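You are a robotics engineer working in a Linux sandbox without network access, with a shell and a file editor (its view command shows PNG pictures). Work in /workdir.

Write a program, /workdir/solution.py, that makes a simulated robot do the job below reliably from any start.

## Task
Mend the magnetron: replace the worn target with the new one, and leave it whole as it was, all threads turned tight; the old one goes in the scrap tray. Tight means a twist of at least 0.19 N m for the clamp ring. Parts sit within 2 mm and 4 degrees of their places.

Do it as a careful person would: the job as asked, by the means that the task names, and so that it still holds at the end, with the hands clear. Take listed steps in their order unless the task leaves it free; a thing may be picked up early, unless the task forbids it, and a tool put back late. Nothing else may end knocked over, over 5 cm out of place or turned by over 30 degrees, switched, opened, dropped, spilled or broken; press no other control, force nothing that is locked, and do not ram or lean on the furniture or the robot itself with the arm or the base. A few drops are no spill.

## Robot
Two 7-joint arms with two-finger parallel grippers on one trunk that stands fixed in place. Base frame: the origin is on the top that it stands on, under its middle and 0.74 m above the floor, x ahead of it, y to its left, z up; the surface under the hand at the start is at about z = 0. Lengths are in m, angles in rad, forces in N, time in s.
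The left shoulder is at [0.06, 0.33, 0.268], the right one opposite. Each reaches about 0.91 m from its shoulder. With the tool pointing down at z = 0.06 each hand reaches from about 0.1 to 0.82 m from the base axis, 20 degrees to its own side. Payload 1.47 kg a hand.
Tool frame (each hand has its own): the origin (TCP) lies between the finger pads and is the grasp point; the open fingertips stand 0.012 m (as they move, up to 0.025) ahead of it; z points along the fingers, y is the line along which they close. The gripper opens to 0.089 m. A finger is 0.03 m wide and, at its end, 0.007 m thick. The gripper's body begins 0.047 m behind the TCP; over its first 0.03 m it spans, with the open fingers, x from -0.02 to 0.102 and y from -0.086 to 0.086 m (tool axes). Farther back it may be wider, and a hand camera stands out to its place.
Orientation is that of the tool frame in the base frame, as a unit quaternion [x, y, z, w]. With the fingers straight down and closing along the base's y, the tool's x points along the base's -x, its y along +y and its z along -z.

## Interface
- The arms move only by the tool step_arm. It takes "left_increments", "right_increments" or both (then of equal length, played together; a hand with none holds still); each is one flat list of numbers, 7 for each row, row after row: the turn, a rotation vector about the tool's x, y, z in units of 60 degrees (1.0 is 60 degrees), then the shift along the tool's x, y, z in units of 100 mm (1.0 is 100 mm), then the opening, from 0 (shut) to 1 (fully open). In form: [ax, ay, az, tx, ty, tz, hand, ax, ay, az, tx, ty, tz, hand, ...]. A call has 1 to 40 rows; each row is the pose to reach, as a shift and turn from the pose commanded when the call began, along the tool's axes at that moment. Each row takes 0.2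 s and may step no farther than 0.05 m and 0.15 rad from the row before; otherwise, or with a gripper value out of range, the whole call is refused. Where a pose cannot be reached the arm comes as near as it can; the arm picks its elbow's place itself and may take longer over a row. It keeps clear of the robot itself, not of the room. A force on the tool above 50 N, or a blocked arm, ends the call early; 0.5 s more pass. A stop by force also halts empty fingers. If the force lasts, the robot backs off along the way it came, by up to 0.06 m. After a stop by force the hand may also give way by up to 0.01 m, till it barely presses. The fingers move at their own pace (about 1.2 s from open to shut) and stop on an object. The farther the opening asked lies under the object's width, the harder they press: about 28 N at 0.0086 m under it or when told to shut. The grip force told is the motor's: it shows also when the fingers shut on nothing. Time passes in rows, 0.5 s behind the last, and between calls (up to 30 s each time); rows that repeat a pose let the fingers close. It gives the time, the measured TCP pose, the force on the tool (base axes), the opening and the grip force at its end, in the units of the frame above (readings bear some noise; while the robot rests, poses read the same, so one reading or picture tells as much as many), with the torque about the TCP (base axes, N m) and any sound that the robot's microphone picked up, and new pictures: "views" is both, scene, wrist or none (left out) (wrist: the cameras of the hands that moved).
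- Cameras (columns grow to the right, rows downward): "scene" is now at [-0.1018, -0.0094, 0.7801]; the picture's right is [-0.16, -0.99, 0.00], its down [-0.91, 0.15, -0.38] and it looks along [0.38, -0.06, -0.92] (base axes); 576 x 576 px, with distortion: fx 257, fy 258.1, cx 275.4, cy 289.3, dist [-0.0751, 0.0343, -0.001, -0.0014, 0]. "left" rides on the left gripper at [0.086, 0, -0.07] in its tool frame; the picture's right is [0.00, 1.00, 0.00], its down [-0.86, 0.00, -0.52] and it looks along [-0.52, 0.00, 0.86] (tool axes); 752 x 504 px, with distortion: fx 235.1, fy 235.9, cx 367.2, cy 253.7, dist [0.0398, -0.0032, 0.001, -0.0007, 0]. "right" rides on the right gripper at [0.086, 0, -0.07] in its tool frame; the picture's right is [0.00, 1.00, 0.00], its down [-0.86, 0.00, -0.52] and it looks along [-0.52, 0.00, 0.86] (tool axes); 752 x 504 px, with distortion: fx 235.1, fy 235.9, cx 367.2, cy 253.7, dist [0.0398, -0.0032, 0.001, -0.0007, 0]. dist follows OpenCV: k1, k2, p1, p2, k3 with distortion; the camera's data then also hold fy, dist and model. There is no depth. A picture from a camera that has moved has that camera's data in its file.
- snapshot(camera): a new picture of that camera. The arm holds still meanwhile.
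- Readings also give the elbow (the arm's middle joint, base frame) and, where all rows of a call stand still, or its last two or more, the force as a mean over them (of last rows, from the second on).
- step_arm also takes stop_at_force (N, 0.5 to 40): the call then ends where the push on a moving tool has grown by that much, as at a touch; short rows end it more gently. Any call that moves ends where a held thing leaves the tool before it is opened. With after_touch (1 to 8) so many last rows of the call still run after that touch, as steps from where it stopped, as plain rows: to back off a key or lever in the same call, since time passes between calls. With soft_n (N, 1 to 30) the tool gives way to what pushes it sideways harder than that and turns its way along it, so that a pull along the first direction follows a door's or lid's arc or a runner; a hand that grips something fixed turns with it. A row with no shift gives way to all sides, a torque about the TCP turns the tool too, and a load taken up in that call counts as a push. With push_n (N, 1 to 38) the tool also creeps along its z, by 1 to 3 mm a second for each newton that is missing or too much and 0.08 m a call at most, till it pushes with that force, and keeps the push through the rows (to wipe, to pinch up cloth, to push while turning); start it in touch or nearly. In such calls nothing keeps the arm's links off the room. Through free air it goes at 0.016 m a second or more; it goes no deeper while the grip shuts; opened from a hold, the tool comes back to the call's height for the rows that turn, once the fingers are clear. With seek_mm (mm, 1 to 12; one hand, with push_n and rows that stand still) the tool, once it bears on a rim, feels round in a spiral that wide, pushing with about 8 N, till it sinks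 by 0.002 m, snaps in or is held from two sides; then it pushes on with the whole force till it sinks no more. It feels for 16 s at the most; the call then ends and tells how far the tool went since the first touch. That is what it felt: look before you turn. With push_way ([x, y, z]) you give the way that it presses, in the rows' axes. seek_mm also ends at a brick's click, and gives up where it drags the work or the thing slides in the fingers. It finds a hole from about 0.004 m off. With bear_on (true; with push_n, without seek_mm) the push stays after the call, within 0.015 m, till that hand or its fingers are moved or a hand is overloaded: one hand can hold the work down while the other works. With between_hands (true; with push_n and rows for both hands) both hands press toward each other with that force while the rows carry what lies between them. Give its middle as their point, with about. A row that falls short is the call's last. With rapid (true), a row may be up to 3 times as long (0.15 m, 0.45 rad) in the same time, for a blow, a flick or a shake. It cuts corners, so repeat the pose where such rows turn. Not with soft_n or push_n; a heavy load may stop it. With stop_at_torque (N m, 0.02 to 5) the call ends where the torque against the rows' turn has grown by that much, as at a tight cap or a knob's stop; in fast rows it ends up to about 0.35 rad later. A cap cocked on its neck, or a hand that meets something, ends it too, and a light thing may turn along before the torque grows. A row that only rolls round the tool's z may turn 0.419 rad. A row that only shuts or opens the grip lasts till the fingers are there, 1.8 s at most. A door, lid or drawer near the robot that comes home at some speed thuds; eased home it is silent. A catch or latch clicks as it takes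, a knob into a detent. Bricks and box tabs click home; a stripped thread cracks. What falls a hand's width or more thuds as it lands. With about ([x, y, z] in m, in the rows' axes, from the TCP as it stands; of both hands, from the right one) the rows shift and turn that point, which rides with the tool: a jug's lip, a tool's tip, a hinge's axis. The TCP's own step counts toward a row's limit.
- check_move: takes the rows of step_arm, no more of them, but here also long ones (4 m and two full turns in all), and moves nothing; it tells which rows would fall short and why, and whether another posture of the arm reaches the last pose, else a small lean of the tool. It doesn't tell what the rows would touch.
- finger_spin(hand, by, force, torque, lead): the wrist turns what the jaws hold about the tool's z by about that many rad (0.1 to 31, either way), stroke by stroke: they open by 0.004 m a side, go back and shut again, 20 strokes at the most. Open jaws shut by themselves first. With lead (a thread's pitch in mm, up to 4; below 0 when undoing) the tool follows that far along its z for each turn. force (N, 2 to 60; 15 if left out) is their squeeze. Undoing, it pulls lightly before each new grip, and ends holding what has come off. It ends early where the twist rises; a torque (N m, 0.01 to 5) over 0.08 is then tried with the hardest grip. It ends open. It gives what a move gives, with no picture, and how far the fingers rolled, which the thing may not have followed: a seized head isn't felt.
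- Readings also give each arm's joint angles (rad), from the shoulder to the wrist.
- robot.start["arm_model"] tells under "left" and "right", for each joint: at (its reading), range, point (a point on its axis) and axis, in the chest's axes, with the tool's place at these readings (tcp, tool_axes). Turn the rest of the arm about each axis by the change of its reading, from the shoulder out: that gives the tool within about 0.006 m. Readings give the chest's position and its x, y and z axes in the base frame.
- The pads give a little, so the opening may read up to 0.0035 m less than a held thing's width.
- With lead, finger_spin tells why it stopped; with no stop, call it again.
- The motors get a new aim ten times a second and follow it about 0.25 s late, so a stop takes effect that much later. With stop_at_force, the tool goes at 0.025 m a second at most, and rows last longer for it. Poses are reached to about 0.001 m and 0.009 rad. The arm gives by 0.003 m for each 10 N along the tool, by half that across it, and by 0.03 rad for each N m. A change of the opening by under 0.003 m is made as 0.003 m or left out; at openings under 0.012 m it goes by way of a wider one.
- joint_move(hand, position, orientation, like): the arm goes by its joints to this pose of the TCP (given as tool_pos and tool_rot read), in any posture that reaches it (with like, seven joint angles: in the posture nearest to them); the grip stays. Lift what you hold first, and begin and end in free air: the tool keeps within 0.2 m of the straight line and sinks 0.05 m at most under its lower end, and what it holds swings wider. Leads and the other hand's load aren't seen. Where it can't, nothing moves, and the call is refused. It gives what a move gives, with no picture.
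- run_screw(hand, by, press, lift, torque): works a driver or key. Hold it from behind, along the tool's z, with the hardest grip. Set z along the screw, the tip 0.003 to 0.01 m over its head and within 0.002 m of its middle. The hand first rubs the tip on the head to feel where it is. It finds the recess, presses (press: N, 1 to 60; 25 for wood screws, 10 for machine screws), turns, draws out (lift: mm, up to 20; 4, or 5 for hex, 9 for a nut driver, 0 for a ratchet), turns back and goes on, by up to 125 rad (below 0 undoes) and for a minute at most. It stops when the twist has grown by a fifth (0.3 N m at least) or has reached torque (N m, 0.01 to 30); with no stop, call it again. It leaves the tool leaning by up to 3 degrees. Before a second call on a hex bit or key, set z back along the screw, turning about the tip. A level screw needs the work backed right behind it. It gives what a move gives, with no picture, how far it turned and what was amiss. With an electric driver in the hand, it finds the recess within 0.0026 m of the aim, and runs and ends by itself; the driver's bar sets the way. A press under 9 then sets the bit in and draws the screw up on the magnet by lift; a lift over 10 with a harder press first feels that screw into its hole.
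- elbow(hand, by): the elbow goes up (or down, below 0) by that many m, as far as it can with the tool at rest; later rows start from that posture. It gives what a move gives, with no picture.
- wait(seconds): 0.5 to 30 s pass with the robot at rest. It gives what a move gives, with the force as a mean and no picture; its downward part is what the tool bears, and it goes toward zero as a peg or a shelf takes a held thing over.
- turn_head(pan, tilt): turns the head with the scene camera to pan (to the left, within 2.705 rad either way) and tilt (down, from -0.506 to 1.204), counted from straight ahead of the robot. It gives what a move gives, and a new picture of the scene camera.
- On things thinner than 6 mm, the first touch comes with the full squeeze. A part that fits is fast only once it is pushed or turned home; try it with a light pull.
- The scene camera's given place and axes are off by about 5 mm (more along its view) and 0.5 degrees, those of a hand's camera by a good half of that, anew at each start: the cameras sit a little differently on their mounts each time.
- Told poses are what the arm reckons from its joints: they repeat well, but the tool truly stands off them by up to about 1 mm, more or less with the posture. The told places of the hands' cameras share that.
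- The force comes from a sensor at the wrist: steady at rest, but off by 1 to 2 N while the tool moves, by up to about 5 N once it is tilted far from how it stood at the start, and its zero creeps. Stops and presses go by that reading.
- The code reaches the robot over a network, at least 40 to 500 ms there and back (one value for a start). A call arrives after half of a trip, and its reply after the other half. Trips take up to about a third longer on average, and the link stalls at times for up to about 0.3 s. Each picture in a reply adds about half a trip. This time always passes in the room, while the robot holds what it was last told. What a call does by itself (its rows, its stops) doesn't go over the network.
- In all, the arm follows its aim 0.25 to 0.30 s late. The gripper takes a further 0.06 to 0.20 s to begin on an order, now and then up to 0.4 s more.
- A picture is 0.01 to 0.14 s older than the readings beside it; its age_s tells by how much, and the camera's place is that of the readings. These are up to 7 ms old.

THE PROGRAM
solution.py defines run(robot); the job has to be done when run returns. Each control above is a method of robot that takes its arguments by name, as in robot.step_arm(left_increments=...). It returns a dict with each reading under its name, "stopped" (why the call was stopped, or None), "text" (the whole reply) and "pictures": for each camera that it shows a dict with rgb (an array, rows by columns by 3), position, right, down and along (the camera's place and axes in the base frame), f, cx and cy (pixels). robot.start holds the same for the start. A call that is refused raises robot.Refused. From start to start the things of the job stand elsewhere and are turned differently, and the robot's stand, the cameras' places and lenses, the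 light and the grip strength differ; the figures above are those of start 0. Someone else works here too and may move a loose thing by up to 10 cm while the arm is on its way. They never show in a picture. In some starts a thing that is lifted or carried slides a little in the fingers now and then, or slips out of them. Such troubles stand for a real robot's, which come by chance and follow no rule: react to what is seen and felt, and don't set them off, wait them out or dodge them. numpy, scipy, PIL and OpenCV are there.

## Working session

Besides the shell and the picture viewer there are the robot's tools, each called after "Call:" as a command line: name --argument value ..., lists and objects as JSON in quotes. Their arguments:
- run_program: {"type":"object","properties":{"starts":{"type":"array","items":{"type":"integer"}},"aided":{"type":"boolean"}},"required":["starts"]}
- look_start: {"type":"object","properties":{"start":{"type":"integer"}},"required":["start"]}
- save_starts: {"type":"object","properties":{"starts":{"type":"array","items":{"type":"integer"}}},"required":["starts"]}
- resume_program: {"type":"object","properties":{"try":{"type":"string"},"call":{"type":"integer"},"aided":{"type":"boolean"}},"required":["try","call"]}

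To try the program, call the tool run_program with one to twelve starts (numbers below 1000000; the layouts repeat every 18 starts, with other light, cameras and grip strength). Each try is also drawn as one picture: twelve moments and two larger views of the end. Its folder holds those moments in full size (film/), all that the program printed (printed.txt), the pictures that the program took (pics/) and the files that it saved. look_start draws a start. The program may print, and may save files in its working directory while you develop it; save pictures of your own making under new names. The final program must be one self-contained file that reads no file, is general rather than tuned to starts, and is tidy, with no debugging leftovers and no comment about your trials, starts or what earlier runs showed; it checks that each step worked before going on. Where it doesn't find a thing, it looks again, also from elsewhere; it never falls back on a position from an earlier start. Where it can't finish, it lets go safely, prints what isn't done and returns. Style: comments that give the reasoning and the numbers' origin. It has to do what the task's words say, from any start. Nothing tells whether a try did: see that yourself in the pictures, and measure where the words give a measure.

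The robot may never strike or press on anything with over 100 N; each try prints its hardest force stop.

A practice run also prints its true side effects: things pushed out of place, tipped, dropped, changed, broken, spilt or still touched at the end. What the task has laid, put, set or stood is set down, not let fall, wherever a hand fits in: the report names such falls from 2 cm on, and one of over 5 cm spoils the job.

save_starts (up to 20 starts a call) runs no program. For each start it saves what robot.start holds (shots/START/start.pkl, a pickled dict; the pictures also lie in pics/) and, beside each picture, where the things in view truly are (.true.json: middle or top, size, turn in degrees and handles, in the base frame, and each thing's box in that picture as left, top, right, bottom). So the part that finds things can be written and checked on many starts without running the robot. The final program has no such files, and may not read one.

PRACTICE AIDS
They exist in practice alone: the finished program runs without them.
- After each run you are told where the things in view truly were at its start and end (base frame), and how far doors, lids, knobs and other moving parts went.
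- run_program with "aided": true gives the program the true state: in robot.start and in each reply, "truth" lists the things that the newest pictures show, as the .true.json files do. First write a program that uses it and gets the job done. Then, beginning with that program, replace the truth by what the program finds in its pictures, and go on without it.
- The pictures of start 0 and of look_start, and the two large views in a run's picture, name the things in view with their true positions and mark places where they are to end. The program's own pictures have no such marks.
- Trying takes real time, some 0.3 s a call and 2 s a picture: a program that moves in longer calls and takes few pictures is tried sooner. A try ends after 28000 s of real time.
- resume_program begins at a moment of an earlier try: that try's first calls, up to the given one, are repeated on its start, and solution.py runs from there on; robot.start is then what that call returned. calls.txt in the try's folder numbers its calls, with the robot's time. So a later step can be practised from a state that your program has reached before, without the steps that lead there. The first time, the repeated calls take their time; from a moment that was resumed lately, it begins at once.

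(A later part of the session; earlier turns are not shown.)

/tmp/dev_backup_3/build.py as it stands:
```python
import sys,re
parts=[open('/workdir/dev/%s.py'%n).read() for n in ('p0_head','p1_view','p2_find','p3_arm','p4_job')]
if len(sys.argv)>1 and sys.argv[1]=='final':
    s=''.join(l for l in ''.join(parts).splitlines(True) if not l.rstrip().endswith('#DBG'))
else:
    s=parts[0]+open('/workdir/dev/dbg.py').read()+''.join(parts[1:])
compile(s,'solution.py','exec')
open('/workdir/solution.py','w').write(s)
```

```bash
cd /workdir && sed -n 1,380p dev/p4_job.py
```

```text
# ---------------------------------------------------------------- the job

POST = 0.018      # height of the post on which the new target lies
PITCH = 0.0012    # the ring's thread: 3 turns raise it by 3.5 mm
TIGHT = 0.29      # N m: half as much again as asked, and less than the ring comes with
# Leans at picking up and at setting down. Leaning gets the camera past what is in its way. Changing
# the lean tips a part over by a quarter turn; at either end the hand just clears the bench.
LEANS = [(lean, lean) for lean in (0.0, -0.25, 0.25, -0.5, 0.5, -0.8)]
TURNS = [(np.pi / 6, -np.pi / 3), (-np.pi / 3, np.pi / 6)]

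Option = namedtuple("Option", "cost arm pose hold")


class Job:
    def __init__(self, robot):
        self.robot = robot
        self.shield, self.ring, self.worn, self.new = self.parts = make_parts()
        self.room = Room(self.parts)
        self.arms = [Arm(robot, "left"), Arm(robot, "right")]
        self.main = None     # the arm that works at the magnetron
        self.arm = None      # the arm that is out
        self.yaws = None     # first, middle and last yaw of a stroke of the main arm's wrist there
        self.ready = False   # the magnetron has been measured
        self.views = []      # of the bench as it was at first: one from each hand, then from the head
        self.glance = None   # the last close view of a loose part
        self.duds = []       # places that only seemed to hold the magnetron
        self.failed = []     # poses from which a part could not be taken

    # ------------------------------------------------------------ finding things

    def scene(self, pan=0.0, before=None):
        return View(self.robot.turn_head(pan=pan, tilt=1.2)["pictures"]["scene"], before=before)

    def look_round(self):
        """Takes a view from each hand and turns both arms away."""
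        for arm in self.arms:
            # The hand is about to turn round: up over the leaflet, and back from the wall.
            with suppress(Short):
                arm.move(np.r_[min(arm.pose[0], 0.34), arm.pose[1], 0.42, arm.pose[3:]])
        views = []
        for arm in self.arms:
            arm.swing(READY)
            views.append(arm.look())
            arm.swing(FOLDING)
            arm.swing(FOLDED)
        return views

    def survey(self):
        """Finds leaflet, magnetron, tray and new target. Each call adds a view with the head turned anew."""
        self.use(None)
        self.views = self.views or self.look_round()
        self.views.append(self.scene((0.0, 0.5, -0.5)[(len(self.views) - 2) % 3]))
        score, foot, angle = max(map(see_leaflet, self.views[2:]), key=lambda seen: seen[0])
        log("leaflet", score, foot, np.degrees(angle), true("leaflet"))  #DBG
        if score < 0.4:
            raise Trouble("the leaflet is not in sight")
        self.room.leaflet = Frame(foot, turn(angle * UP))
        self.room.cathode = level(self.find(self.shield, self.shield.seat - self.shield.height / 2), 0.0)
        self.note_seats()
        if not self.find_tray(self.views, [0.25, 0.0], 0.6):
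            raise Trouble("the scrap tray is not in sight")
        self.room.rest = self.find(self.new, POST)
        self.new.place, self.new.axis = self.room.rest, UP
        self.main = max(self.arms, key=lambda arm: apart(arm.base, self.room.cathode))

    def note_seats(self):
        for part in (self.shield, self.ring, self.worn):
            part.place, part.axis, part.lost = self.room.seat(part), UP, False

    def find_tray(self, views, near, reach):
        score, middle, angle = max((see_tray(view, near, reach) for view in views), key=lambda seen: seen[0])
        log("tray", score, middle, np.degrees(angle), true("scrap tray"))  #DBG
        # The tray's walls shift it by up to 8 mm in a near picture; that is no sign of a move.
        if score > 0.4 and (self.room.tray is None or apart(middle, self.room.tray.place) > 0.015):
            self.room.tray = Frame(level(middle, 0.004), turn(angle * UP))
        return score > 0.4

    def mistaken(self, view, part, place):
        """Whether a look-alike lies in that line of sight: a picture on the leaflet, or another part."""
        others = [other for other in self.parts if other is not part and other.place is not None
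                  and not other.lost and not (part.hole and other.mounted)]
        return self.room.backdrop(view.along(place, 0.0), 0.0) > 0.02 or any(
            apart(view.along(place, other.place[2] + up * other.height), other.place) < 0.8 * other.radius + 0.004
            for other in others for up in (0.0, 0.5))

    def guesses(self, part, view, tiles, axes):
        """Where the part may be, by one view. Things that merely share its colour score less than 0.25."""
        return [fit for fit in candidates(view, part, tiles, axes)
                if fit.score > 0.25 and not self.mistaken(view, part, fit.place)]

    def find(self, part, floor):
        """The place at that height that looks most like the upright part in all first views together."""
        places = [fit.place for view in self.views for fit in self.guesses(part, view, self.room.tiles(floor), [UP])
                  if all(apart(fit.place, dud) > 0.03 for dud in self.duds)]
        if not places:
            raise Trouble("the %s is not in sight" % part.name)
        votes = [sum(match(view, part, place, 0.015, [UP], [floor])[0].score ** 2 for view in self.views)
                 for place in places]
        log("found", part.name, [(mm(places[k])[:2].tolist(), round(votes[k], 2)) for k in np.argsort(votes)[::-1][:8]], true(part))  #DBG
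        return places[np.argmax(votes)]

    def view_over(self, point):
        """A view from just above a point, with the camera on its side away from the magnetron."""
        def cost(pose):
            return 2 * pose[2] - 0.1 * pose[4] - apart(pose[:3] + 0.086 * heading(pose[3]), self.room.cathode)

        for arm in sorted(self.arms, key=lambda arm: arm is not self.main):
            poses = [np.r_[point + 0.08 * UP, yaw, lean] for yaw in arm.yaws(point, step=30) for lean in (0.0, -0.5)]
            rises = self.room.sunk([hand_points(pose, OPEN) for pose in poses], 0.02)
            poses = [raised(pose, max(rise, 0)) for pose, rise in zip(poses, rises) if rise < 0.15]
            for pose in sorted(filter(arm.spans, poses), key=lambda pose: cost(pose) + 0.2 * arm.strain(pose))[:6]:
                self.use(arm)
                arm.spread(OPEN)
                way = self.route([arm.pose], pose, OPEN, None)
                if way:
                    arm.travel(*way)
                    return arm.look()
        return None

    def search(self, part):
        """Looks for a part that is not where it was: from the head, then closely at each likely place."""
        cathode, seat = self.room.cathode, self.room.seat(part)
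        # It may lie on the bench, or on the magnetron's flange, seat or top.
        tiles = np.vstack([self.room.tiles(0.0)] + [level(cathode, z) for z in (0.055, seat[2] - part.height / 2, 0.125)])
        vantages = [np.array([0.27, y, 0.12]) for y in sorted(np.arange(-0.45, 0.5, 0.3), key=lambda y: abs(y - cathode[1]))]
        part.mounted, part.home, part.astray = False, False, True
        self.use(None)
        view, found, tried = self.scene(before=self.views[2]), [], []
        for turn_number in range(12):
            found += self.guesses(part, view, tiles, stances(part, 8)) if view else []
            found = [fit for fit in found if all(apart(fit.place, place) > 0.015 for place in tried)]
            log("   guesses", [(mm(fit.place).tolist(), round(fit.score, 2), round(fit.axis[2])) for fit in sorted(found, key=lambda fit: -fit.score)[:6]], true(part))  #DBG
            # Every third look is a wide one from elsewhere, as the part may be hidden.
            if found and turn_number % 3 < 2:
                _, part.place, part.axis = max(found, key=lambda fit: fit.score)
                tried.append(part.place)
                view = self.view_over(part.place)
                if view and self.recognise(part, view):
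                    break
            elif vantages:
                view = self.view_over(vantages.pop(0))
        else:
            raise Trouble("the %s is nowhere in sight" % part.name)
        part.lost = False
        # A ring at the start of its thread stands 4 mm high, and on the target 7 mm.
        if part.axis[2] > 0.99 and apart(part.place, seat) < 0.005 and abs(part.place[2] - seat[2] - 0.003) < 0.007:
            part.place, part.axis, part.mounted, part.astray = seat, UP, True, False
        # A falling ring may have knocked the target out of its pocket.
        self.new.home &= part is not self.ring

    def recognise(self, part, view):
        """Notes how a loose part lies in a close view; tells whether it is there."""
        floor = part.floor()
        axes, floors = [part.axis], [floor - 0.01, floor, floor + 0.01]
        if part.astray:
            axes += stances(part, 24, propped=True)
            floors = [floor, 0.0, 0.012] + [0.055, 0.12] * int(apart(part.place, self.room.cathode) < 0.1)
        fit = identify(view, part, axes, floors)
        log("   sight", part.name, "%.2f" % fit.score, mm(fit.place), "tilt %.0f to %.0f" % (np.degrees(np.arccos(fit.axis[2])), np.degrees(bearing(fit.axis))), true(part))  #DBG
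        dump(part, "astray" if part.astray else "sight")  #DBG
        if fit.score < 0.45 or self.mistaken(view, part, fit.place):
            return False
        if part.astray:
            # A disc is the same either way up.
            part.axis = -fit.axis if fit.axis[2] < 0 and not part.hole else fit.axis
        # The line of sight is surer than the distance, so the part is set on what it stands on.
        # The distance is good to 6 mm once the camera's error is known, and else to 12 mm.
        part.place, self.glance = fit.place, view
        slack, ground = 0.012 if self.arm.bias is None else 0.006, self.room.ground(fit.place)
        if floor > ground + 0.006 and abs(part.floor() - floor) < slack and not part.astray:
            part.place = view.along(fit.place, floor + part.stature(part.axis))
        elif part.floor() < ground + slack:
            part.place = view.along(fit.place, ground + part.stature(part.axis))
        return True

    def sight(self, part):
        if not self.recognise(part, self.arm.look()):
            raise Lost(part, "is not where it was")

    def measure(self, part, near, reach):
        """The place of an upright part in the fingers or on the magnetron, or None.

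        These hide its lower end, which is left out except for the shield with its faint inner edge.
        """
        view, floors = self.arm.look(), near[2] - part.height / 2 + np.arange(-0.012, 0.013, 0.004)
        fit = refine(view, part, match(view, part, near, reach, [UP], floors)[0], whole=part.grey)
        log("   measure", part.name, "%.2f" % fit.score, mm(fit.place), np.degrees(fit.axis[:2]).round(1), true(part))  #DBG
        dump(part, "measure")  #DBG
        return fit.place if fit.score > 0.35 else None

    def gauge(self):
        """Looks at the part between the fingers and notes where it sits."""
        arm = self.arm
        place = self.measure(arm.hold.part, arm.load(), 0.01)
        if place is not None:
            arm.hold = arm.hold._replace(place=arm.tool.axes.T @ (place - arm.tool.place))
            log("   hold", mm(arm.hold.place), "nominal", mm(hold_on(arm.hold.part).place))  #DBG

    # ------------------------------------------------------------ carrying things

    def use(self, arm):
        """Turns the arm that is out away, and brings that one out, if any."""
        if self.arm is not arm:
            if self.arm:
                self.withdraw()
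                self.arm.swing(FOLDING)
                self.arm.swing(FOLDED)
                self.arm = None
            if arm:
                arm.swing(FOLDING)
                arm.swing(READY)
                self.arm = arm

    def withdraw(self):
        """Brings the hand up before its shoulder. That also sets right an elbow that has drifted."""
        arm = self.arm
        way = self.route([arm.pose], np.r_[arm.base + [0.3, 0.0, 0.42], 0.0, 0.0], arm.opening, arm.hold)
        with suppress(Short):
            arm.move(*way or [raised(arm.pose, 0.12), np.r_[0.3, arm.pose[1], 0.36, arm.pose[3:]]])
        arm.swing(READY)

    def route(self, before, goal, opening, hold, *beyond):
        """The first way from the last of some poses to the goal that the arm can follow; or None."""
        straight = (before[-1][0] + goal[0]) / 2
        for bow in [straight] + [x for x in (0.26, 0.32) if x > straight + 0.01]:
            way = self.room.way(before[-1], goal, bow, opening, hold)
            if self.arm.reaches([*before[1:], *way, *beyond]):
                return way
        return None

    def approach(self, before, low, opening, hold):
        """A way to over a pose. The reach is checked 10 mm deeper, so that the pose isn't at the limit."""
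        return self.route(before, raised(low, HOVER), opening, hold, raised(low, 0.02), low, raised(low, -0.01))

    def rank(self, options, scrape):
        """The five best options that differ from each other. Each pays for the room that its hand lacks.

        The heights of things are overstated, so the hand may be allowed to scrape them by so much.
        """
        options = [option for option in options if option.arm.spans(option.pose)]
        if not options:
            return []
        hands = [hand_points(option.pose, option.hold.width + ROOMY) for option in options]
        sunk = np.array([self.room.sunk(hands, margin, options[0].hold.part) for margin in (0.003, 0.012, 0.025)])
        costs = [3.0, 1.0, 0.5] @ (sunk > 0.001) + 200 * np.maximum(sunk[0], 0)
        costs += [option.cost + option.arm.strain(option.pose) for option in options]
        chosen = []
        for k in np.argsort(costs):
            if sunk[0, k] < scrape + 0.001 and len(chosen) < 5 and all(
                    abs(options[k].pose[3] - other.pose[3]) > 0.5 or apart(options[k].pose, other.pose) > 0.04
                    for other in chosen):
                chosen.append(options[k]._replace(cost=costs[k]))
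        return chosen

    def pickups(self, arm, part, lean, after):
        """Options for gripping a part where it lies. One that has fallen may lie against anything."""
        axis = squared(part.axis)
        place, options = level(part.place, part.floor() + part.stature(axis)), []
        for yaw in arm.yaws(place) if axis[2] else arm.yaws(place, bearing(axis), 90):
            for shift in (0.0, 0.007, -0.007) if part.astray and after == lean else (0.0,):
                hold = hold_on(part, axis, yaw, lean, after, shift)
                pose = pose_for(place, yaw, lean, hold.place)
                # Best is an upright hand that is out already, or one that tips a toppled part up.
                cost = 100 * abs(shift) + 0.7 * (arm is not self.arm)
                cost += (4 * abs(lean) + 3 * (axis[2] < 1)) * (after == lean)
                cost += 3 * sum(apart(pose, other) < 0.03 and abs(np.sin(yaw - other[3])) < 0.35 for other in self.failed)
                if part.astray and self.glance:
                    # The fingers should come down on bare bench, and at a propped part's level sides.
                    tips = hand_points(pose, hold.width + ROOMY)
                    tips = tips[np.argsort(tips[:, 2])[:12]] * [1, 1, 0] + part.floor() * UP
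                    cost += 3 * (1 - self.glance.share(self.glance.bench, tips))
                    cost += 6 * abs(axis[2] * part.axis @ heading(yaw + np.pi / 2))
                if after == lean or (tool_axes(yaw, after) @ hold.axis)[2] > axis[2] + 0.9:
                    options.append(Option(cost, arm, pose, hold))
        return self.rank(options, 0.012 * part.astray)

    def setdowns(self, arm, hold, spots):
        """Options for setting a part down. One left lying is easiest to stand up with its top outward."""
        options = []
        for number, spot in enumerate(spots):
            for yaw in arm.yaws(spot):
                axis = tool_axes(yaw, hold.lean) @ hold.axis
                pose = pose_for(spot + hold.part.stature(axis) * UP, yaw, hold.lean, hold.place)
                options.append(Option(0.3 * number - 0.5 * axis @ unit(spot - arm.base), arm, pose, hold))
        return [option.pose for option in self.rank(options, 0.0)]

    def take(self, part, arms, leans, goals):
        """Picks the part up, if one of the arms gets to it and on to one of the poses goals(arm, hold)."""
        options = [option for arm in arms for pair in leans for option in self.pickups(arm, part, *pair)]
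        plans = ((option, goals(option.arm, option.hold)) for option in sorted(options, key=lambda option: option.cost))
        for (cost, arm, low, hold), poses in islice(filter(lambda plan: plan[1], plans), 12):
            self.use(arm)
            arm.spread(hold.width + ROOMY)
            way = self.approach([arm.pose], low, arm.jaws, None)
            log("   plan", arm.side, "cost %.1f" % cost, mm(low[:3]), np.degrees([low[3], low[4], hold.lean]).round(), "width", hold.width, bool(way))  #DBG
            if way and any(self.approach([arm.pose, *way, raised(low, 0.016)], pose, hold.width, hold) for pose in poses):
                arm.travel(*way)
                self.pick(low, hold)
                return True
        return False

    def fetch(self, part, arms, leans, goals):
        """Takes a part. Where no hand gets to both it and its goal, it has to go by way of the bench."""
        if not self.take(part, arms, leans, goals):
            part.astray = True
            raise Trouble("the %s is out of reach" % part.name)

    def pick(self, low, hold):
        """Takes a part up from above. A loose one may have been moved, so it is looked at down to the last."""
        arm, part = self.arm, hold.part
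        self.failed.append(low)
        for slack in (0.02, 0.008):
            foot, axis = level(part.place, part.floor()), part.axis
            if not part.mounted:
                self.sight(part)
            shift = level(part.place, part.floor()) - foot
            if np.linalg.norm(shift) > slack or abs(squared(part.axis) @ squared(axis)) < 0.94 or part.hole and part.axis @ axis < 0:
                raise Trouble("the %s has been moved" % part.name)
            low = low + np.r_[shift, 0.0, 0.0]
            depth = part.place[2] + part.stature(part.axis) - hand_points(low, arm.jaws)[:, 2].min()
            arm.travel(raised(low, depth + 0.008), stop_at_force=6)
        # Fingertips that meet the ground early will do, if they are 3 mm down the part's side.
        if arm.move(low, step=0.004, stop_at_force=5):
            if arm.pose[2] - low[2] > depth - 0.003:
                raise Lost(part, "can't be got at")
            arm.move(raised(arm.pose, 0.0005), still=1)
        arm.grip(hold._replace(place=arm.tool.axes.T @ (part.place - arm.tool.place) * [1, 0, 1]))
        self.failed.pop()
        self.lift()

    def lift(self):
        """Draws the gripped part 16 mm up: out of its seat, but not so high that a slip would matter."""
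        arm, part = self.arm, self.arm.hold.part
        arm.move(raised(arm.pose, 0.016), step=0.003)
        part.mounted = part.home = False

    def hover(self, spots):
        """Carries the held part over the best of the spots; gives the pose for setting it down there."""
        arm = self.arm
        for low in self.setdowns(arm, arm.hold, spots):
            way = self.approach([arm.pose], low, arm.hold.width, arm.hold)
            if way:
                arm.travel(*way)
                return low
        self.withdraw()
        raise Trouble("no place to set a part down is in reach")

    def put(self, spots):
        """Sets the held part down at one of the spots, and looks whether it stays."""
        arm, hold, part = self.arm, self.arm.hold, self.arm.hold.part
        low = self.hover(spots)
        try:
            # The part may hang up to 20 mm off its nominal hold; a touch beyond that is something else.
            landed = not arm.move(raised(low, 0.02), step=0.005, stop_at_force=4) and arm.touch(0.04, 1.0)
        except Short:
            landed = False
        if not landed:
            self.room.blocked.append(low[:3])
            raise Trouble("the %s can't be set down there" % part.name)
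        part.axis = squared(arm.tool.axes @ hold.axis)
        part.place = level(arm.load(), self.room.ground(arm.load()) + part.stature(part.axis))
        arm.spread(hold.width + ROOMY)
        arm.travel(raised(low, HOVER), step=0.015)
        self.sight(part)

    def parking(self, arm, part):
        """Free spots for a part. The worn target may be needed by either arm, the others by the main one."""
        return self.room.free_spots(part, self.arms if part is self.worn else [arm, self.main], part.place)

    def set_aside(self):
        self.put(self.parking(self.arm, self.arm.hold.part))

    def tidy(self, part):
        """Moves a stray part to a free spot, tipping it towards upright where the hand has room for that."""
        leans = LEANS + TURNS * int(squared(part.axis)[2] < 1)
        if not self.take(part, self.arms, leans, lambda arm, hold: self.setdowns(arm, hold, self.parking(arm, part))):
            raise Lost(part, "is out of both arms' reach")
        self.set_aside()
        if part.axis[2] > 0.98:
            part.axis, part.astray = UP, False
```

```bash
cd /workdir && sed -n 381,730p dev/p4_job.py; cat dev/dbg.py dev/build.py dev/sum.sh dev/ed.py
```

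```text
    # ------------------------------------------------------------ work at the magnetron

    def at_seat(self, part, yaw=None):
        """The pose for gripping a part on the magnetron."""
        return pose_for(self.room.seat(part), self.yaws[1] if yaw is None else yaw, 0.0, hold_on(part).place)

    def go_over(self, pose):
        arm = self.main
        self.use(arm)
        way = self.route([arm.pose], raised(pose, TRAVEL - pose[2]), arm.opening, arm.hold)
        if way is None:
            raise Trouble("the %s arm finds no way to the magnetron" % arm.side)
        arm.travel(*way)

    def feel_shield(self):
        """Sets the fingertips on the shield's 10 mm wide top; gives its height over its seat."""
        arm, opening = self.main, 0.041
        top = self.room.seat(self.shield) + self.shield.height / 2 * UP
        pose = pose_for(top, self.yaws[1], 0.0, fingertips(opening) * UP)
        arm.travel(raised(pose, 0.025))
        arm.spread(opening)
        arm.settle(raised(pose, 0.012))
        if not arm.touch(0.018):
            raise Lost(self.shield, "is not on the magnetron")
        return arm.tool.place[2] - pose[2]

    def find_stroke(self):
        """Comes over the magnetron and finds a range of up to 120 degrees for the wrist there."""
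        arm, shield = self.main, self.shield
        # At this yaw the camera and the open fingers are farthest from the other arm's base.
        best = np.sign(arm.base[1]) * np.pi / 4
        self.go_over(self.at_seat(shield, best))
        yaws = best + np.radians(13) * np.arange(-7, 8)
        free = [arm.reaches([self.at_seat(shield, yaw)]) for yaw in yaws]
        ranges = [yaws[[k, k + steps]] for steps in range(10, 3, -1)
                  for k in sorted(range(15 - steps), key=lambda k: abs(2 * k + steps - 14))
                  if all(free[k:k + steps + 1])]
        if not ranges:
            raise Trouble("the wrist has no room to turn at the magnetron")
        # 5 degrees at either end are left to spare.
        self.yaws = np.linspace(*(ranges[0] + np.radians([5, -5])), 3)

    def find_axis(self):
        """Finds the magnetron's axis and height in the main arm's own readings."""
        arm, shield = self.main, self.shield
        self.find_stroke()
        # The camera's error turns with the hand, so looks from two sides part it from the place.
        rows, seen = [], []
        for yaw in self.yaws[::2]:
            arm.travel(np.r_[self.room.cathode[:2], 0.18, yaw, 0.0], still=1)
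            place = self.measure(shield, self.room.seat(shield), 0.025)
            if place is None:
                self.duds.append(self.room.cathode)
                raise Trouble("the magnetron is not where it seemed to be")
            rows.append(np.c_[np.eye(2), arm.tool.axes[:2, :2]])
            seen.append(place[:2])
        self.room.cathode = level(np.linalg.solve(np.vstack(rows), np.concatenate(seen)), 0.0)
        log("axis by sight", mm(self.room.cathode))  #DBG
        self.room.cathode[2] = self.feel_shield()
        # Fingers that shut on the shield draw the tool onto its axis, along their closing line.
        lines, offsets = [], []
        for yaw in self.yaws[[0, 2, 1]]:
            self.reach_for(shield, yaw)
            arm.grip(hold_on(shield))
            lines.append(arm.tool.axes[:2, 1])
            offsets.append(lines[-1] @ arm.tool.place[:2])
            arm.spread(OPEN)
        self.room.cathode[:2] = np.linalg.lstsq(lines, offsets, rcond=None)[0]
        log("axis by touch", mm(self.room.cathode), mm(np.array(lines) @ self.room.cathode[:2] - offsets), np.degrees(self.yaws))  #DBG
        self.note_seats()
        self.learn_bias(shield)
        self.ready = True

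    def off_seat(self, part):
        """Where the camera sees a mounted part, counted from its seat."""
        place = self.measure(part, self.room.seat(part), 0.012)
        if place is None:
            raise Lost(part, "is not seen on the magnetron")
        return place - self.room.seat(part)

    def learn_bias(self, part):
        """Takes the camera's error from a part that is known to be in its seat."""
        arm = self.main
        miss = self.off_seat(part) @ arm.tool.axes
        arm.bias = miss if arm.bias is None else arm.bias + miss
        log("bias", part.name, mm(arm.bias))  #DBG

    def reach_for(self, part, yaw=None):
        """Puts the open fingers round a part on the magnetron."""
        arm, low = self.main, self.at_seat(part, yaw)
        over = raised(low, part.height - part.tips + 0.013)
        if self.arm is arm and apart(arm.pose, low) < 0.01:
            arm.travel(raised(arm.pose, max(over[2] - arm.pose[2], 0.0)))
        else:
            self.go_over(low)
        arm.jaws = 2 * part.radius + ROOMY
        arm.travel(over, still=3)
        arm.travel(low, step=0.004, stop_at_force=5)

    def take_off_shield(self):
        self.reach_for(self.shield)
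        self.main.grip(hold_on(self.shield))
        self.lift()
        self.set_aside()

    def take_off_ring(self):
        """Unscrews the right-hand thread stroke by stroke, with a light pull after each."""
        arm, ring = self.main, self.ring
        first, _, last = self.yaws
        self.reach_for(ring)
        if ring.home:
            self.learn_bias(ring)
        ring.home = False
        # Twice the thread's 3 turns, in case the fingers slip.
        for turns in np.arange(0, 6, (last - first) / (2 * np.pi)):
            start = raised(self.at_seat(ring, first), min(turns, 3) * PITCH)
            arm.travel(start)
            arm.grip(hold_on(ring))
            # Rising a little more than the thread does keeps the ring from falling back into it.
            arm.move(start + [0, 0, 0.0016, last - first, 0])
            if not arm.move(raised(arm.pose, 0.008), step=0.001, stop_at_force=4):
                break
            arm.spread(2 * ring.radius + 0.012)
        else:
            raise Trouble("the clamp ring doesn't come loose")
        log("ring free after", turns)  #DBG
        ring.mounted = False
        self.set_aside()

    def tray_spots(self):
        """Spots in the tray: its middle, or a little off where that is too near to a base."""
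        return [self.room.tray.place + self.room.tray.axes @ [x, y, 0.0]
                for x, y in ((0, 0), (0.008, 0.02), (0.008, -0.02), (-0.008, 0.02), (-0.008, -0.02))]

    def check_tray(self):
        """The tray is loose, so it is looked for again: from the hand, or else from the head."""
        near = self.room.tray.place
        if not (self.find_tray([self.arm.look()], near, 0.12) or self.find_tray([self.scene()], near, 0.3)):
            raise Trouble("the scrap tray is not in sight")

    def scrap_worn_target(self):
        worn = self.worn
        self.fetch(worn, self.arms, LEANS, lambda arm, hold: self.setdowns(arm, hold, self.tray_spots()))
        self.hover(self.tray_spots())
        self.check_tray()
        self.put(self.tray_spots())
        self.check_tray()
        if not self.room.in_tray(worn.place, worn.radius - 0.006):
            raise Trouble("the worn target is not in the tray")
        worn.home = True

    def offer(self, part, rim):
        """Lowers a part onto the magnetron and feels round till it sinks; gives its height over its seat.

        Off the axis it bears at the height "rim" over its seat.
        """
        arm, seat = self.main, self.room.seat(part)
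        self.fetch(part, [arm], LEANS[:1], lambda *_: [raised(self.at_seat(part), rim)])
        self.go_over(self.at_seat(part))
        arm.travel(raised(self.at_seat(part), rim + 0.014))
        self.gauge()
        low = pose_for(seat, self.yaws[1], 0.0, arm.hold.place)
        arm.settle(raised(low, rim + 0.004))
        arm.touch(rim + 0.008)
        log("   offered at", mm(arm.tool.place - low[:3]), true(part))  #DBG
        arm.move(arm.pose, still=3, push_n=5, seek_mm=3)
        log("   sought", mm(arm.tool.place - low[:3]))  #DBG
        self.gauge()
        log("   gap", mm(arm.load() - seat))  #DBG
        return arm.load()[2] - seat[2]

    def leave_on(self, part):
        part.place, part.axis, part.mounted = self.room.seat(part), UP, True
        self.main.spread(2 * part.radius + 0.014)

    def held_all_round(self):
        """Whether the pocket's wall stops the target on all four sides.

        Against a wall, 3 mm build up 4 N or more; sliding on the rim takes under 2 N.
        """
        arm, middle, pushes = self.main, self.main.pose, []
        for way in circle(4):
            arm.move(middle + np.r_[0.003 * way, 0, 0], step=0.001, still=1)
            pushes.append(-arm.force @ way)
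        arm.move(middle, step=0.001)
        log("   pushes", np.round(pushes, 1))  #DBG
        return min(pushes[0] + pushes[2], pushes[1] + pushes[3]) > 5

    def fit_new_target(self):
        arm, new = self.main, self.new
        if self.offer(new, 0.002) > 0.004 or not self.held_all_round():
            raise Trouble("the new target doesn't go into its pocket")
        self.leave_on(new)
        arm.travel(raised(arm.pose, 0.012))
        # With its foot hidden in the pocket, the target is seen up to 3.5 mm off.
        if np.linalg.norm(self.off_seat(new)) > 0.006:
            raise Lost(new, "has left its pocket")
        new.home = True

    def screw_down(self):
        """Turns the ring down stroke by stroke till it gets snug, then on to the full twist."""
        arm, ring = self.main, self.ring
        first, _, last = self.yaws
        for turns in np.arange(0, 6, (last - first) / (2 * np.pi)):
            start = raised(self.at_seat(ring, last), max(3 - turns, 0) * PITCH)
            arm.travel(start)
            arm.grip(hold_on(ring))
            # Sinking 1.6 mm bears on the ring with about 4 N, so that the thread catches.
            snug = arm.move(raised(start, -0.0016), start + [0, 0, -0.002, first - last, 0], stop_at_torque=0.15)
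            arm.spread(2 * ring.radius + 0.012)
            if snug:
                break
        log("   turned", turns, true(ring))  #DBG
        arm.travel(self.at_seat(ring, last))
        free = arm.twist
        arm.grip(hold_on(ring))
        while arm.twist - free < TIGHT and arm.pose[3] > first:
            arm.move(arm.pose - [0, 0, 0, 0.05, 0], still=1)
        twist = arm.twist - free
        log("   twist", twist, true(ring))  #DBG
        arm.spread(2 * ring.radius + ROOMY)
        return twist

    def fit_ring(self):
        arm, ring = self.main, self.ring
        # On the start of its thread the ring stands up to 4 mm high, on top of the target 7 mm.
        if self.offer(ring, 0.007) > 0.0053:
            raise Trouble("the clamp ring doesn't go onto its thread")
        self.leave_on(ring)
        twist = self.screw_down()
        arm.travel(self.at_seat(ring))
        # A target on the rim of its pocket would hold the ring 2 mm high, so both are fitted again.
        if twist < TIGHT or self.off_seat(ring)[2] > 0.0014:
            self.new.home = False
            raise Trouble("the clamp ring doesn't come down tight")
        ring.home = True

    def fit_shield(self):
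        arm, shield = self.main, self.shield
        if self.offer(shield, 0.045) > 0.006:
            raise Trouble("the shield doesn't go over the ring")
        self.leave_on(shield)
        arm.travel(raised(arm.pose, TRAVEL - arm.pose[2]), step=0.015)
        proud = self.feel_shield()
        log("   shield proud by", mm(proud))  #DBG
        # A push fit takes 35 N at the most; each millimetre adds about 2.3 N.
        for _ in range(25):
            arm.move(raised(arm.pose, -0.001), still=1)
            clicked = "heard" in arm.text
            if clicked or arm.force[2] > 40:
                break
        log("   pressed", arm.force, clicked)  #DBG
        arm.move(raised(arm.pose, 0.03), step=0.005)
        proud = self.feel_shield()
        log("   shield proud by", mm(proud))  #DBG
        arm.travel(raised(arm.pose, 0.04))
        # Before it clicks, the shield stands about 1.1 mm proud.
        if proud > (0.0015 if clicked else 0.0006):
            raise Trouble("the shield doesn't click home")
        shield.home = True

    # ------------------------------------------------------------ the order of work

    def step(self):
        """Does what the state of the parts calls for."""
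        shield, ring, worn, new = self.parts
        lost = [part for part in self.parts if part.lost]
        astray = [part for part in self.parts if part.astray]
        log("==", [(part.name, "".join(k[0] for k in ("mounted", "home", "lost", "astray") if getattr(part, k))) for part in self.parts])  #DBG
        if not self.ready:
            self.survey()
            self.find_axis()
        elif lost:
            self.search(lost[0])
        elif astray:
            self.tidy(astray[0])
        elif shield.mounted:
            self.take_off_shield()
        elif ring.mounted and not (ring.home and new.home):
            self.take_off_ring()
        elif not worn.home:
            self.scrap_worn_target()
        elif not new.home:
            self.fit_new_target()
        elif not ring.home:
            self.fit_ring()
        else:
            self.fit_shield()

    def back_off(self):
        """Frees the hand: it lets go of what is mounted, rises, and sets down what it still holds."""
        arm = self.arm
        if not arm.hold or arm.hold.part.mounted:
            arm.spread(max(arm.opening, arm.jaws) + 0.012)
        with suppress(Short):
            arm.move(raised(arm.pose, np.clip(TRAVEL - arm.pose[2], 0.0, 0.07)), step=0.012)
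        if arm.hold:
            self.set_aside()
        self.withdraw()

    def work(self):
        """Steps on till all parts are home. The job itself has 7 steps; the rest are for troubles."""
        troubles, upset = Counter(), False
        for _ in range(60):
            try:
                if upset and self.arm:
                    self.back_off()
                upset = False
                if all(part.home for part in self.parts):
                    return self.withdraw()
                self.step()
            except (Trouble, self.robot.Refused) as trouble:
                log("!! TROUBLE", repr(trouble), true(trouble.part) if isinstance(trouble, Lost) else "")  #DBG
                upset = True
                if isinstance(trouble, Lost):
                    trouble.part.lost = True
                troubles[str(trouble)] += 1
                if troubles[str(trouble)] == 5:
                    raise
        raise Trouble("too much has gone wrong")

    def give_up(self):
        """Leaves the hand empty and clear. A part with no free spot in reach is lowered where it is."""
        for _ in range(2):
            with suppress(Trouble, self.robot.Refused):
                return self.back_off()
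            with suppress(Trouble, self.robot.Refused):
                if self.arm.hold and self.arm.touch(self.arm.pose[2]):
                    self.arm.spread(self.arm.hold.width + ROOMY)


def run(robot):
    job = Job(robot)
    debug(robot, job)  #DBG
    try:
        job.work()
    except (Trouble, robot.Refused) as trouble:
        if job.arm:
            job.give_up()
        tasks = [(job.worn, "scrapping the worn target"), (job.new, "fitting the new target"),
                 (job.ring, "tightening the clamp ring on it"), (job.shield, "pressing the shield home")]
        undone = [task for part, task in tasks if not (part.home and (job.new.home or part is job.worn))]
        print("Stopped: %s. Not done: %s." % (trouble, ", ".join(undone) or "clearing the hand"))
np.set_printoptions(precision=4, suppress=True, linewidth=250)
FAULTS = 0
_log = open('log.txt', 'w'); _truth = {}; _calls = [0]
def log(*a): print(*a, file=_log, flush=True)
def mm(v): return (np.asarray(v)*1000).round(1)
_names = {'shield': 'ground shield'}
def true(part):
    n = getattr(part, 'name', part); t = _truth.get(_names.get(n, n))
    return t and 'TRUE@%d %s yaw %s tilt %s' % (t['call'] - _calls[0], t['centre'], t['yaw'], t.get('tilt'))
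_last = {}
def dump(part, tag):
    import pickle
    t = _truth.get(_names.get(part.name, part.name))
    if _last:
        pickle.dump(dict(_last, part=part.name, place=part.place, axis=part.axis, truth=t, tag=tag, mounted=part.mounted), open('dump_%03d.pkl' % _calls[0], 'wb'))
def debug(robot, job):
    rng = np.random.default_rng(int(abs(robot.start["left_tool_pos"][0]) * 1e6 + robot.start["pictures"]["scene"]["f"] * 100))
    left = [FAULTS]
    def fault(k):
        arm = job.arm
        if not left[0] or arm is None or arm.hold is None: return None
        key = arm.side + '_increments'; v = np.array(k[key]).reshape(-1, 7)
        pos = arm.aim.place + (v[:, 3:6] * 0.1) @ arm.aim.axes.T
        if len(v) < 5 or apart(pos[0], pos[-1]) < 0.08 or rng.random() > (0.12 if arm.hold.part.astray else 0.45): return None
        n = rng.integers(len(v) // 4, len(v) - 1); v = v[:n + 4]; v[n:, 6] = (arm.hold.width + 0.008) / OPEN
        left[0] -= 1
        log('FAULT', arm.hold.part.name, 'at', mm(pos[n]))
        return {key: v.ravel().tolist()}
    def wrap(name):
        f = getattr(robot, name)
        def g(*a, **k):
            bad = fault(k) if name == 'step_arm' else None
            r = f(*a, **(bad or k)); _calls[0] += 1
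            if bad: r = dict(r, stopped='the held thing left the tool')
            for t in r.get('truth', []): _truth[t['name']] = dict(t, call=_calls[0])
            if name in ('snapshot', 'turn_head'): log('      #%d' % _calls[0], name, k)
            return r
        setattr(robot, name, g)
    for n in ('step_arm', 'snapshot', 'check_move', 'joint_move', 'turn_head', 'wait'): wrap(n)
def show(s, r, opt):
    extra = [l[:230] for l in r['text'].split('\n') if not l.startswith(('left_', 'right_', 'chest', 'head', 'clock', 'left joints', 'right joints', 'truth'))]
    A = s.tool.axes
    t = s.hold and _truth.get(_names.get(s.hold.part.name, s.hold.part.name))
    if t and t['call'] == _calls[0]: extra.insert(0, 'HELD %s %s tilt %s' % (s.hold.part.name, mm(A.T @ (np.array(t['centre']) - s.tool.place)), t['tilt']))
    log('      #%d t=%.1f' % (_calls[0], r['clock']), s.side[0], mm(s.tool.place), 'e', mm(s.tool.place-s.pose[:3]), 'yaw %.0f' % np.degrees(np.arctan2(A[0, 1], -A[1, 1])), 'tilt', np.degrees(A[:2, 2]).round(1), 'F', s.force, 'Tz', s.twist, 'op', s.opening, r[s.side+'_gripper_force'], opt or '', *extra)


import sys
parts=[open('/workdir/dev/%s.py'%n).read() for n in ('p0_head','p1_view','p2_find','p3_arm','p4_job')]
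if len(sys.argv)>1 and sys.argv[1]=='final':
    s=''.join(l for l in ''.join(parts).splitlines(True) if not l.rstrip().endswith('#DBG'))
else:
    dbg=open('/workdir/dev/dbg.py').read()
    if len(sys.argv)>1: dbg=dbg.replace('FAULTS = 0','FAULTS = '+sys.argv[1])
    s=parts[0]+dbg+''.join(parts[1:])
compile(s,'solution.py','exec')
open('/workdir/solution.py','w').write(s)
#!/bin/bash
for d in "$@"; do echo "#### $d"; grep -v '^      ' $d/log.txt | grep -v '^   candidate\|^left_\|^right_\|^chest\|^head\|^clock' | sed 's/np.float64//g; s/array//g' | cut -c1-${W:-230}; done
def sub(f,a,b,n=1):
    s=open(f).read(); assert a in s,(f,a); open(f,'w').write(s.replace(a,b) if n==0 else s.replace(a,b,n))
def block(f,start,end,new):
    s=open(f).read(); a=s.index(start); b=s.index(end,a+1) if end else len(s); open(f,'w').write(s[:a]+new+s[b:])
p0,p1,p2,p3,p4=['/workdir/dev/%s.py'%n for n in ('p0_head','p1_view','p2_find','p3_arm','p4_job')]
```

```bash
cd /workdir && ls runs | tail -20; ls runs/020_start3/pics | head -30; head -c 1500 runs/020_start3/pics/005_left.json; echo; grep -v '^      ' runs/020_start3/log.txt | head -12 | cut -c1-250; ls dev/v2; cat dev/v2/t1.py | head -40
```

```text
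018_start12
018_start13
018_start3
018_start5
018_start6
018_start7
018_start9
019_start1
020_start11
020_start12
020_start13
020_start14
020_start15
020_start16
020_start17
020_start3
020_start5
020_start6
020_start7
020_start9
000_left.json
000_left.png
000_right.json
000_right.png
000_scene.json
000_scene.png
005_left.json
005_left.png
010_right.json
010_right.png
014_scene.json
014_scene.png
037_right.json
037_right.png
040_right.json
040_right.png
073_right.json
073_right.png
088_right.json
088_right.png
094_right.json
094_right.png
2352_right.json
2352_right.png
2374_left.json
2374_left.png
2382_left.json
2382_left.png
2383_left.json
2383_left.png
{"position": [0.4518, 0.3275, 0.5076], "right": [0.0005, -1.0, 0.0], "down": [-0.8557, -0.0003, 0.5175], "along": [-0.5175, -0.0003, -0.8557], "f": 235.1, "cx": 367.2, "cy": 253.7, "fy": 235.9, "dist": [0.0398, -0.0032, 0.001, -0.0007, 0], "model": "radial", "age_s": 0.119}
== survey
leaflet 0.9300389289855957 [0.3543 0.2711 0.    ] -8.0 TRUE@6 leaflet [0.443, 0.252, 0.133] yaw -97.0 tilt 0
   candidate shield [0.1448 0.2021 0.135 ] 0.8 [0.35 0.48 0.45]
   candidate shield [0.1566 0.1898 0.135 ] 0.92 [0.34 0.47 0.46]
   candidate shield [0.151  0.1998 0.135 ] 0.91 [0.35 0.48 0.46]
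found shield (np.float64(1.281640076637268), array([0.151 , 0.1998, 0.135 ])) TRUE@11 shield [0.15, 0.2, 0.11] yaw -90.0 tilt 0
tray 0.9873366355895996 [0.186 0.44  0.   ] 0.0 TRUE@5 scrap tray [0.19, 0.44, 0.011] yaw -90.0 tilt 0
   candidate new target [0.4074 0.0378 0.028 ] 0.63 [ 0.18 -0.45 -0.45]
   candidate new target [0.2054 0.0162 0.028 ] 1.0 [0.55 0.52 0.54]
   candidate new target [0.2157 0.0072 0.028 ] 0.98 [0.55 0.53 0.54]
   candidate new target [0.212  0.0152 0.028 ] 0.99 [0.55 0.53 0.54]
found new target (np.float64(1.6203102707862855), array([0.212 , 0.0152, 0.028 ])) TRUE@11 new target [0.21, 0.013, 0.023] yaw -79.0 tilt 0
p0_head.py
p1_view.py
p2_find.py
t1.py
t2.py
t3.py
t4.py
t5.py
t6.py
import sys, glob, pickle, time, numpy as np, cv2
exec(''.join(open('/workdir/dev/v2/%s.py'%n).read() for n in ('p0_head','p1_view','p2_find')))
np.set_printoptions(precision=2, suppress=True, linewidth=250)
names={'shield': 'ground shield', 'ring': 'clamp ring'}
parts={p.name:p for p in make_parts()}
CAMERA = np.array([0.086, 0.0, -0.07])
def load(f):
    d=pickle.load(open(f,'rb')); p,A=d['tool']
    v=View(d['picture'],Frame(p+A@(CAMERA-(d['bias'] if d.get('bias') is not None else 0)),A@d['camera_axes']))
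    return d,v,d['truth'][names.get(d['part'],d['part'])],parts[d['part']]
def tile(d,v,c,part,fit,text):
    u=v.pixels(c); h=int(0.05/v.grain(c)); s=200/(2*h)
    img=cv2.copyMakeBorder(np.asarray(d['picture']['rgb']),400,400,400,400,cv2.BORDER_CONSTANT)
    x,y=int(u[0]),int(u[1])
    im=cv2.resize(img[y+400-h:y+400+h,x+400-h:x+400+h],(200,200),interpolation=cv2.INTER_CUBIC)
    for q in v.pixels(fit.place+outline(part,fit.axis,v.place-fit.place,48)[0]):
        cv2.circle(im,tuple(((q+0.5-[x-h,y-h])*s).astype(int).tolist()),1,(0,255,255),-1)
    cv2.putText(im,text,(2,12),0,0.4,(255,255,0),1)
    return im
def sheet(tiles,name,n=8):
    while len(tiles)%n: tiles.append(tiles[0]*0)
    cv2.imwrite(name,np.vstack([np.hstack(tiles[i:i+n]) for i in range(0,len(tiles),n)])[...,::-1])
if __name__=='__main__':
    tiles=[]
    for f in sys.argv[1:]:
        d,v,t,part=load(f); c=np.array(t['centre']); u=v.pixels(c)
        if not (0<u[0]<752 and 0<u[1]<504): continue
        t0=time.time()
        fits=match(v,part,c+[0.005,-0.005,0],0.02,stances(part,6),[0.0,0.01] if c[2]<0.08 else [0.1,0.11,0.12])
        ref=sorted([refine(v,part,m.place,m.axis) for m in fits[:6]],key=lambda f:-f.score)
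        b=ref[0]; tilt=lambda f:int(np.degrees(np.arccos(f.axis[2])))
        print(f[14:],'true',t['tilt'],'| match',[(round(m.score,2),tilt(m)) for m in fits[:3]],'| fit',[(round(float(m.score),2),tilt(m)) for m in ref],'err',((b.place-c)*1000).round(),'%.1fs'%(time.time()-t0))
        tiles.append(tile(d,v,c,part,b,f[14:].replace('drop_','')[:-4]))
    sheet(tiles,'/tmp/a.png')
```

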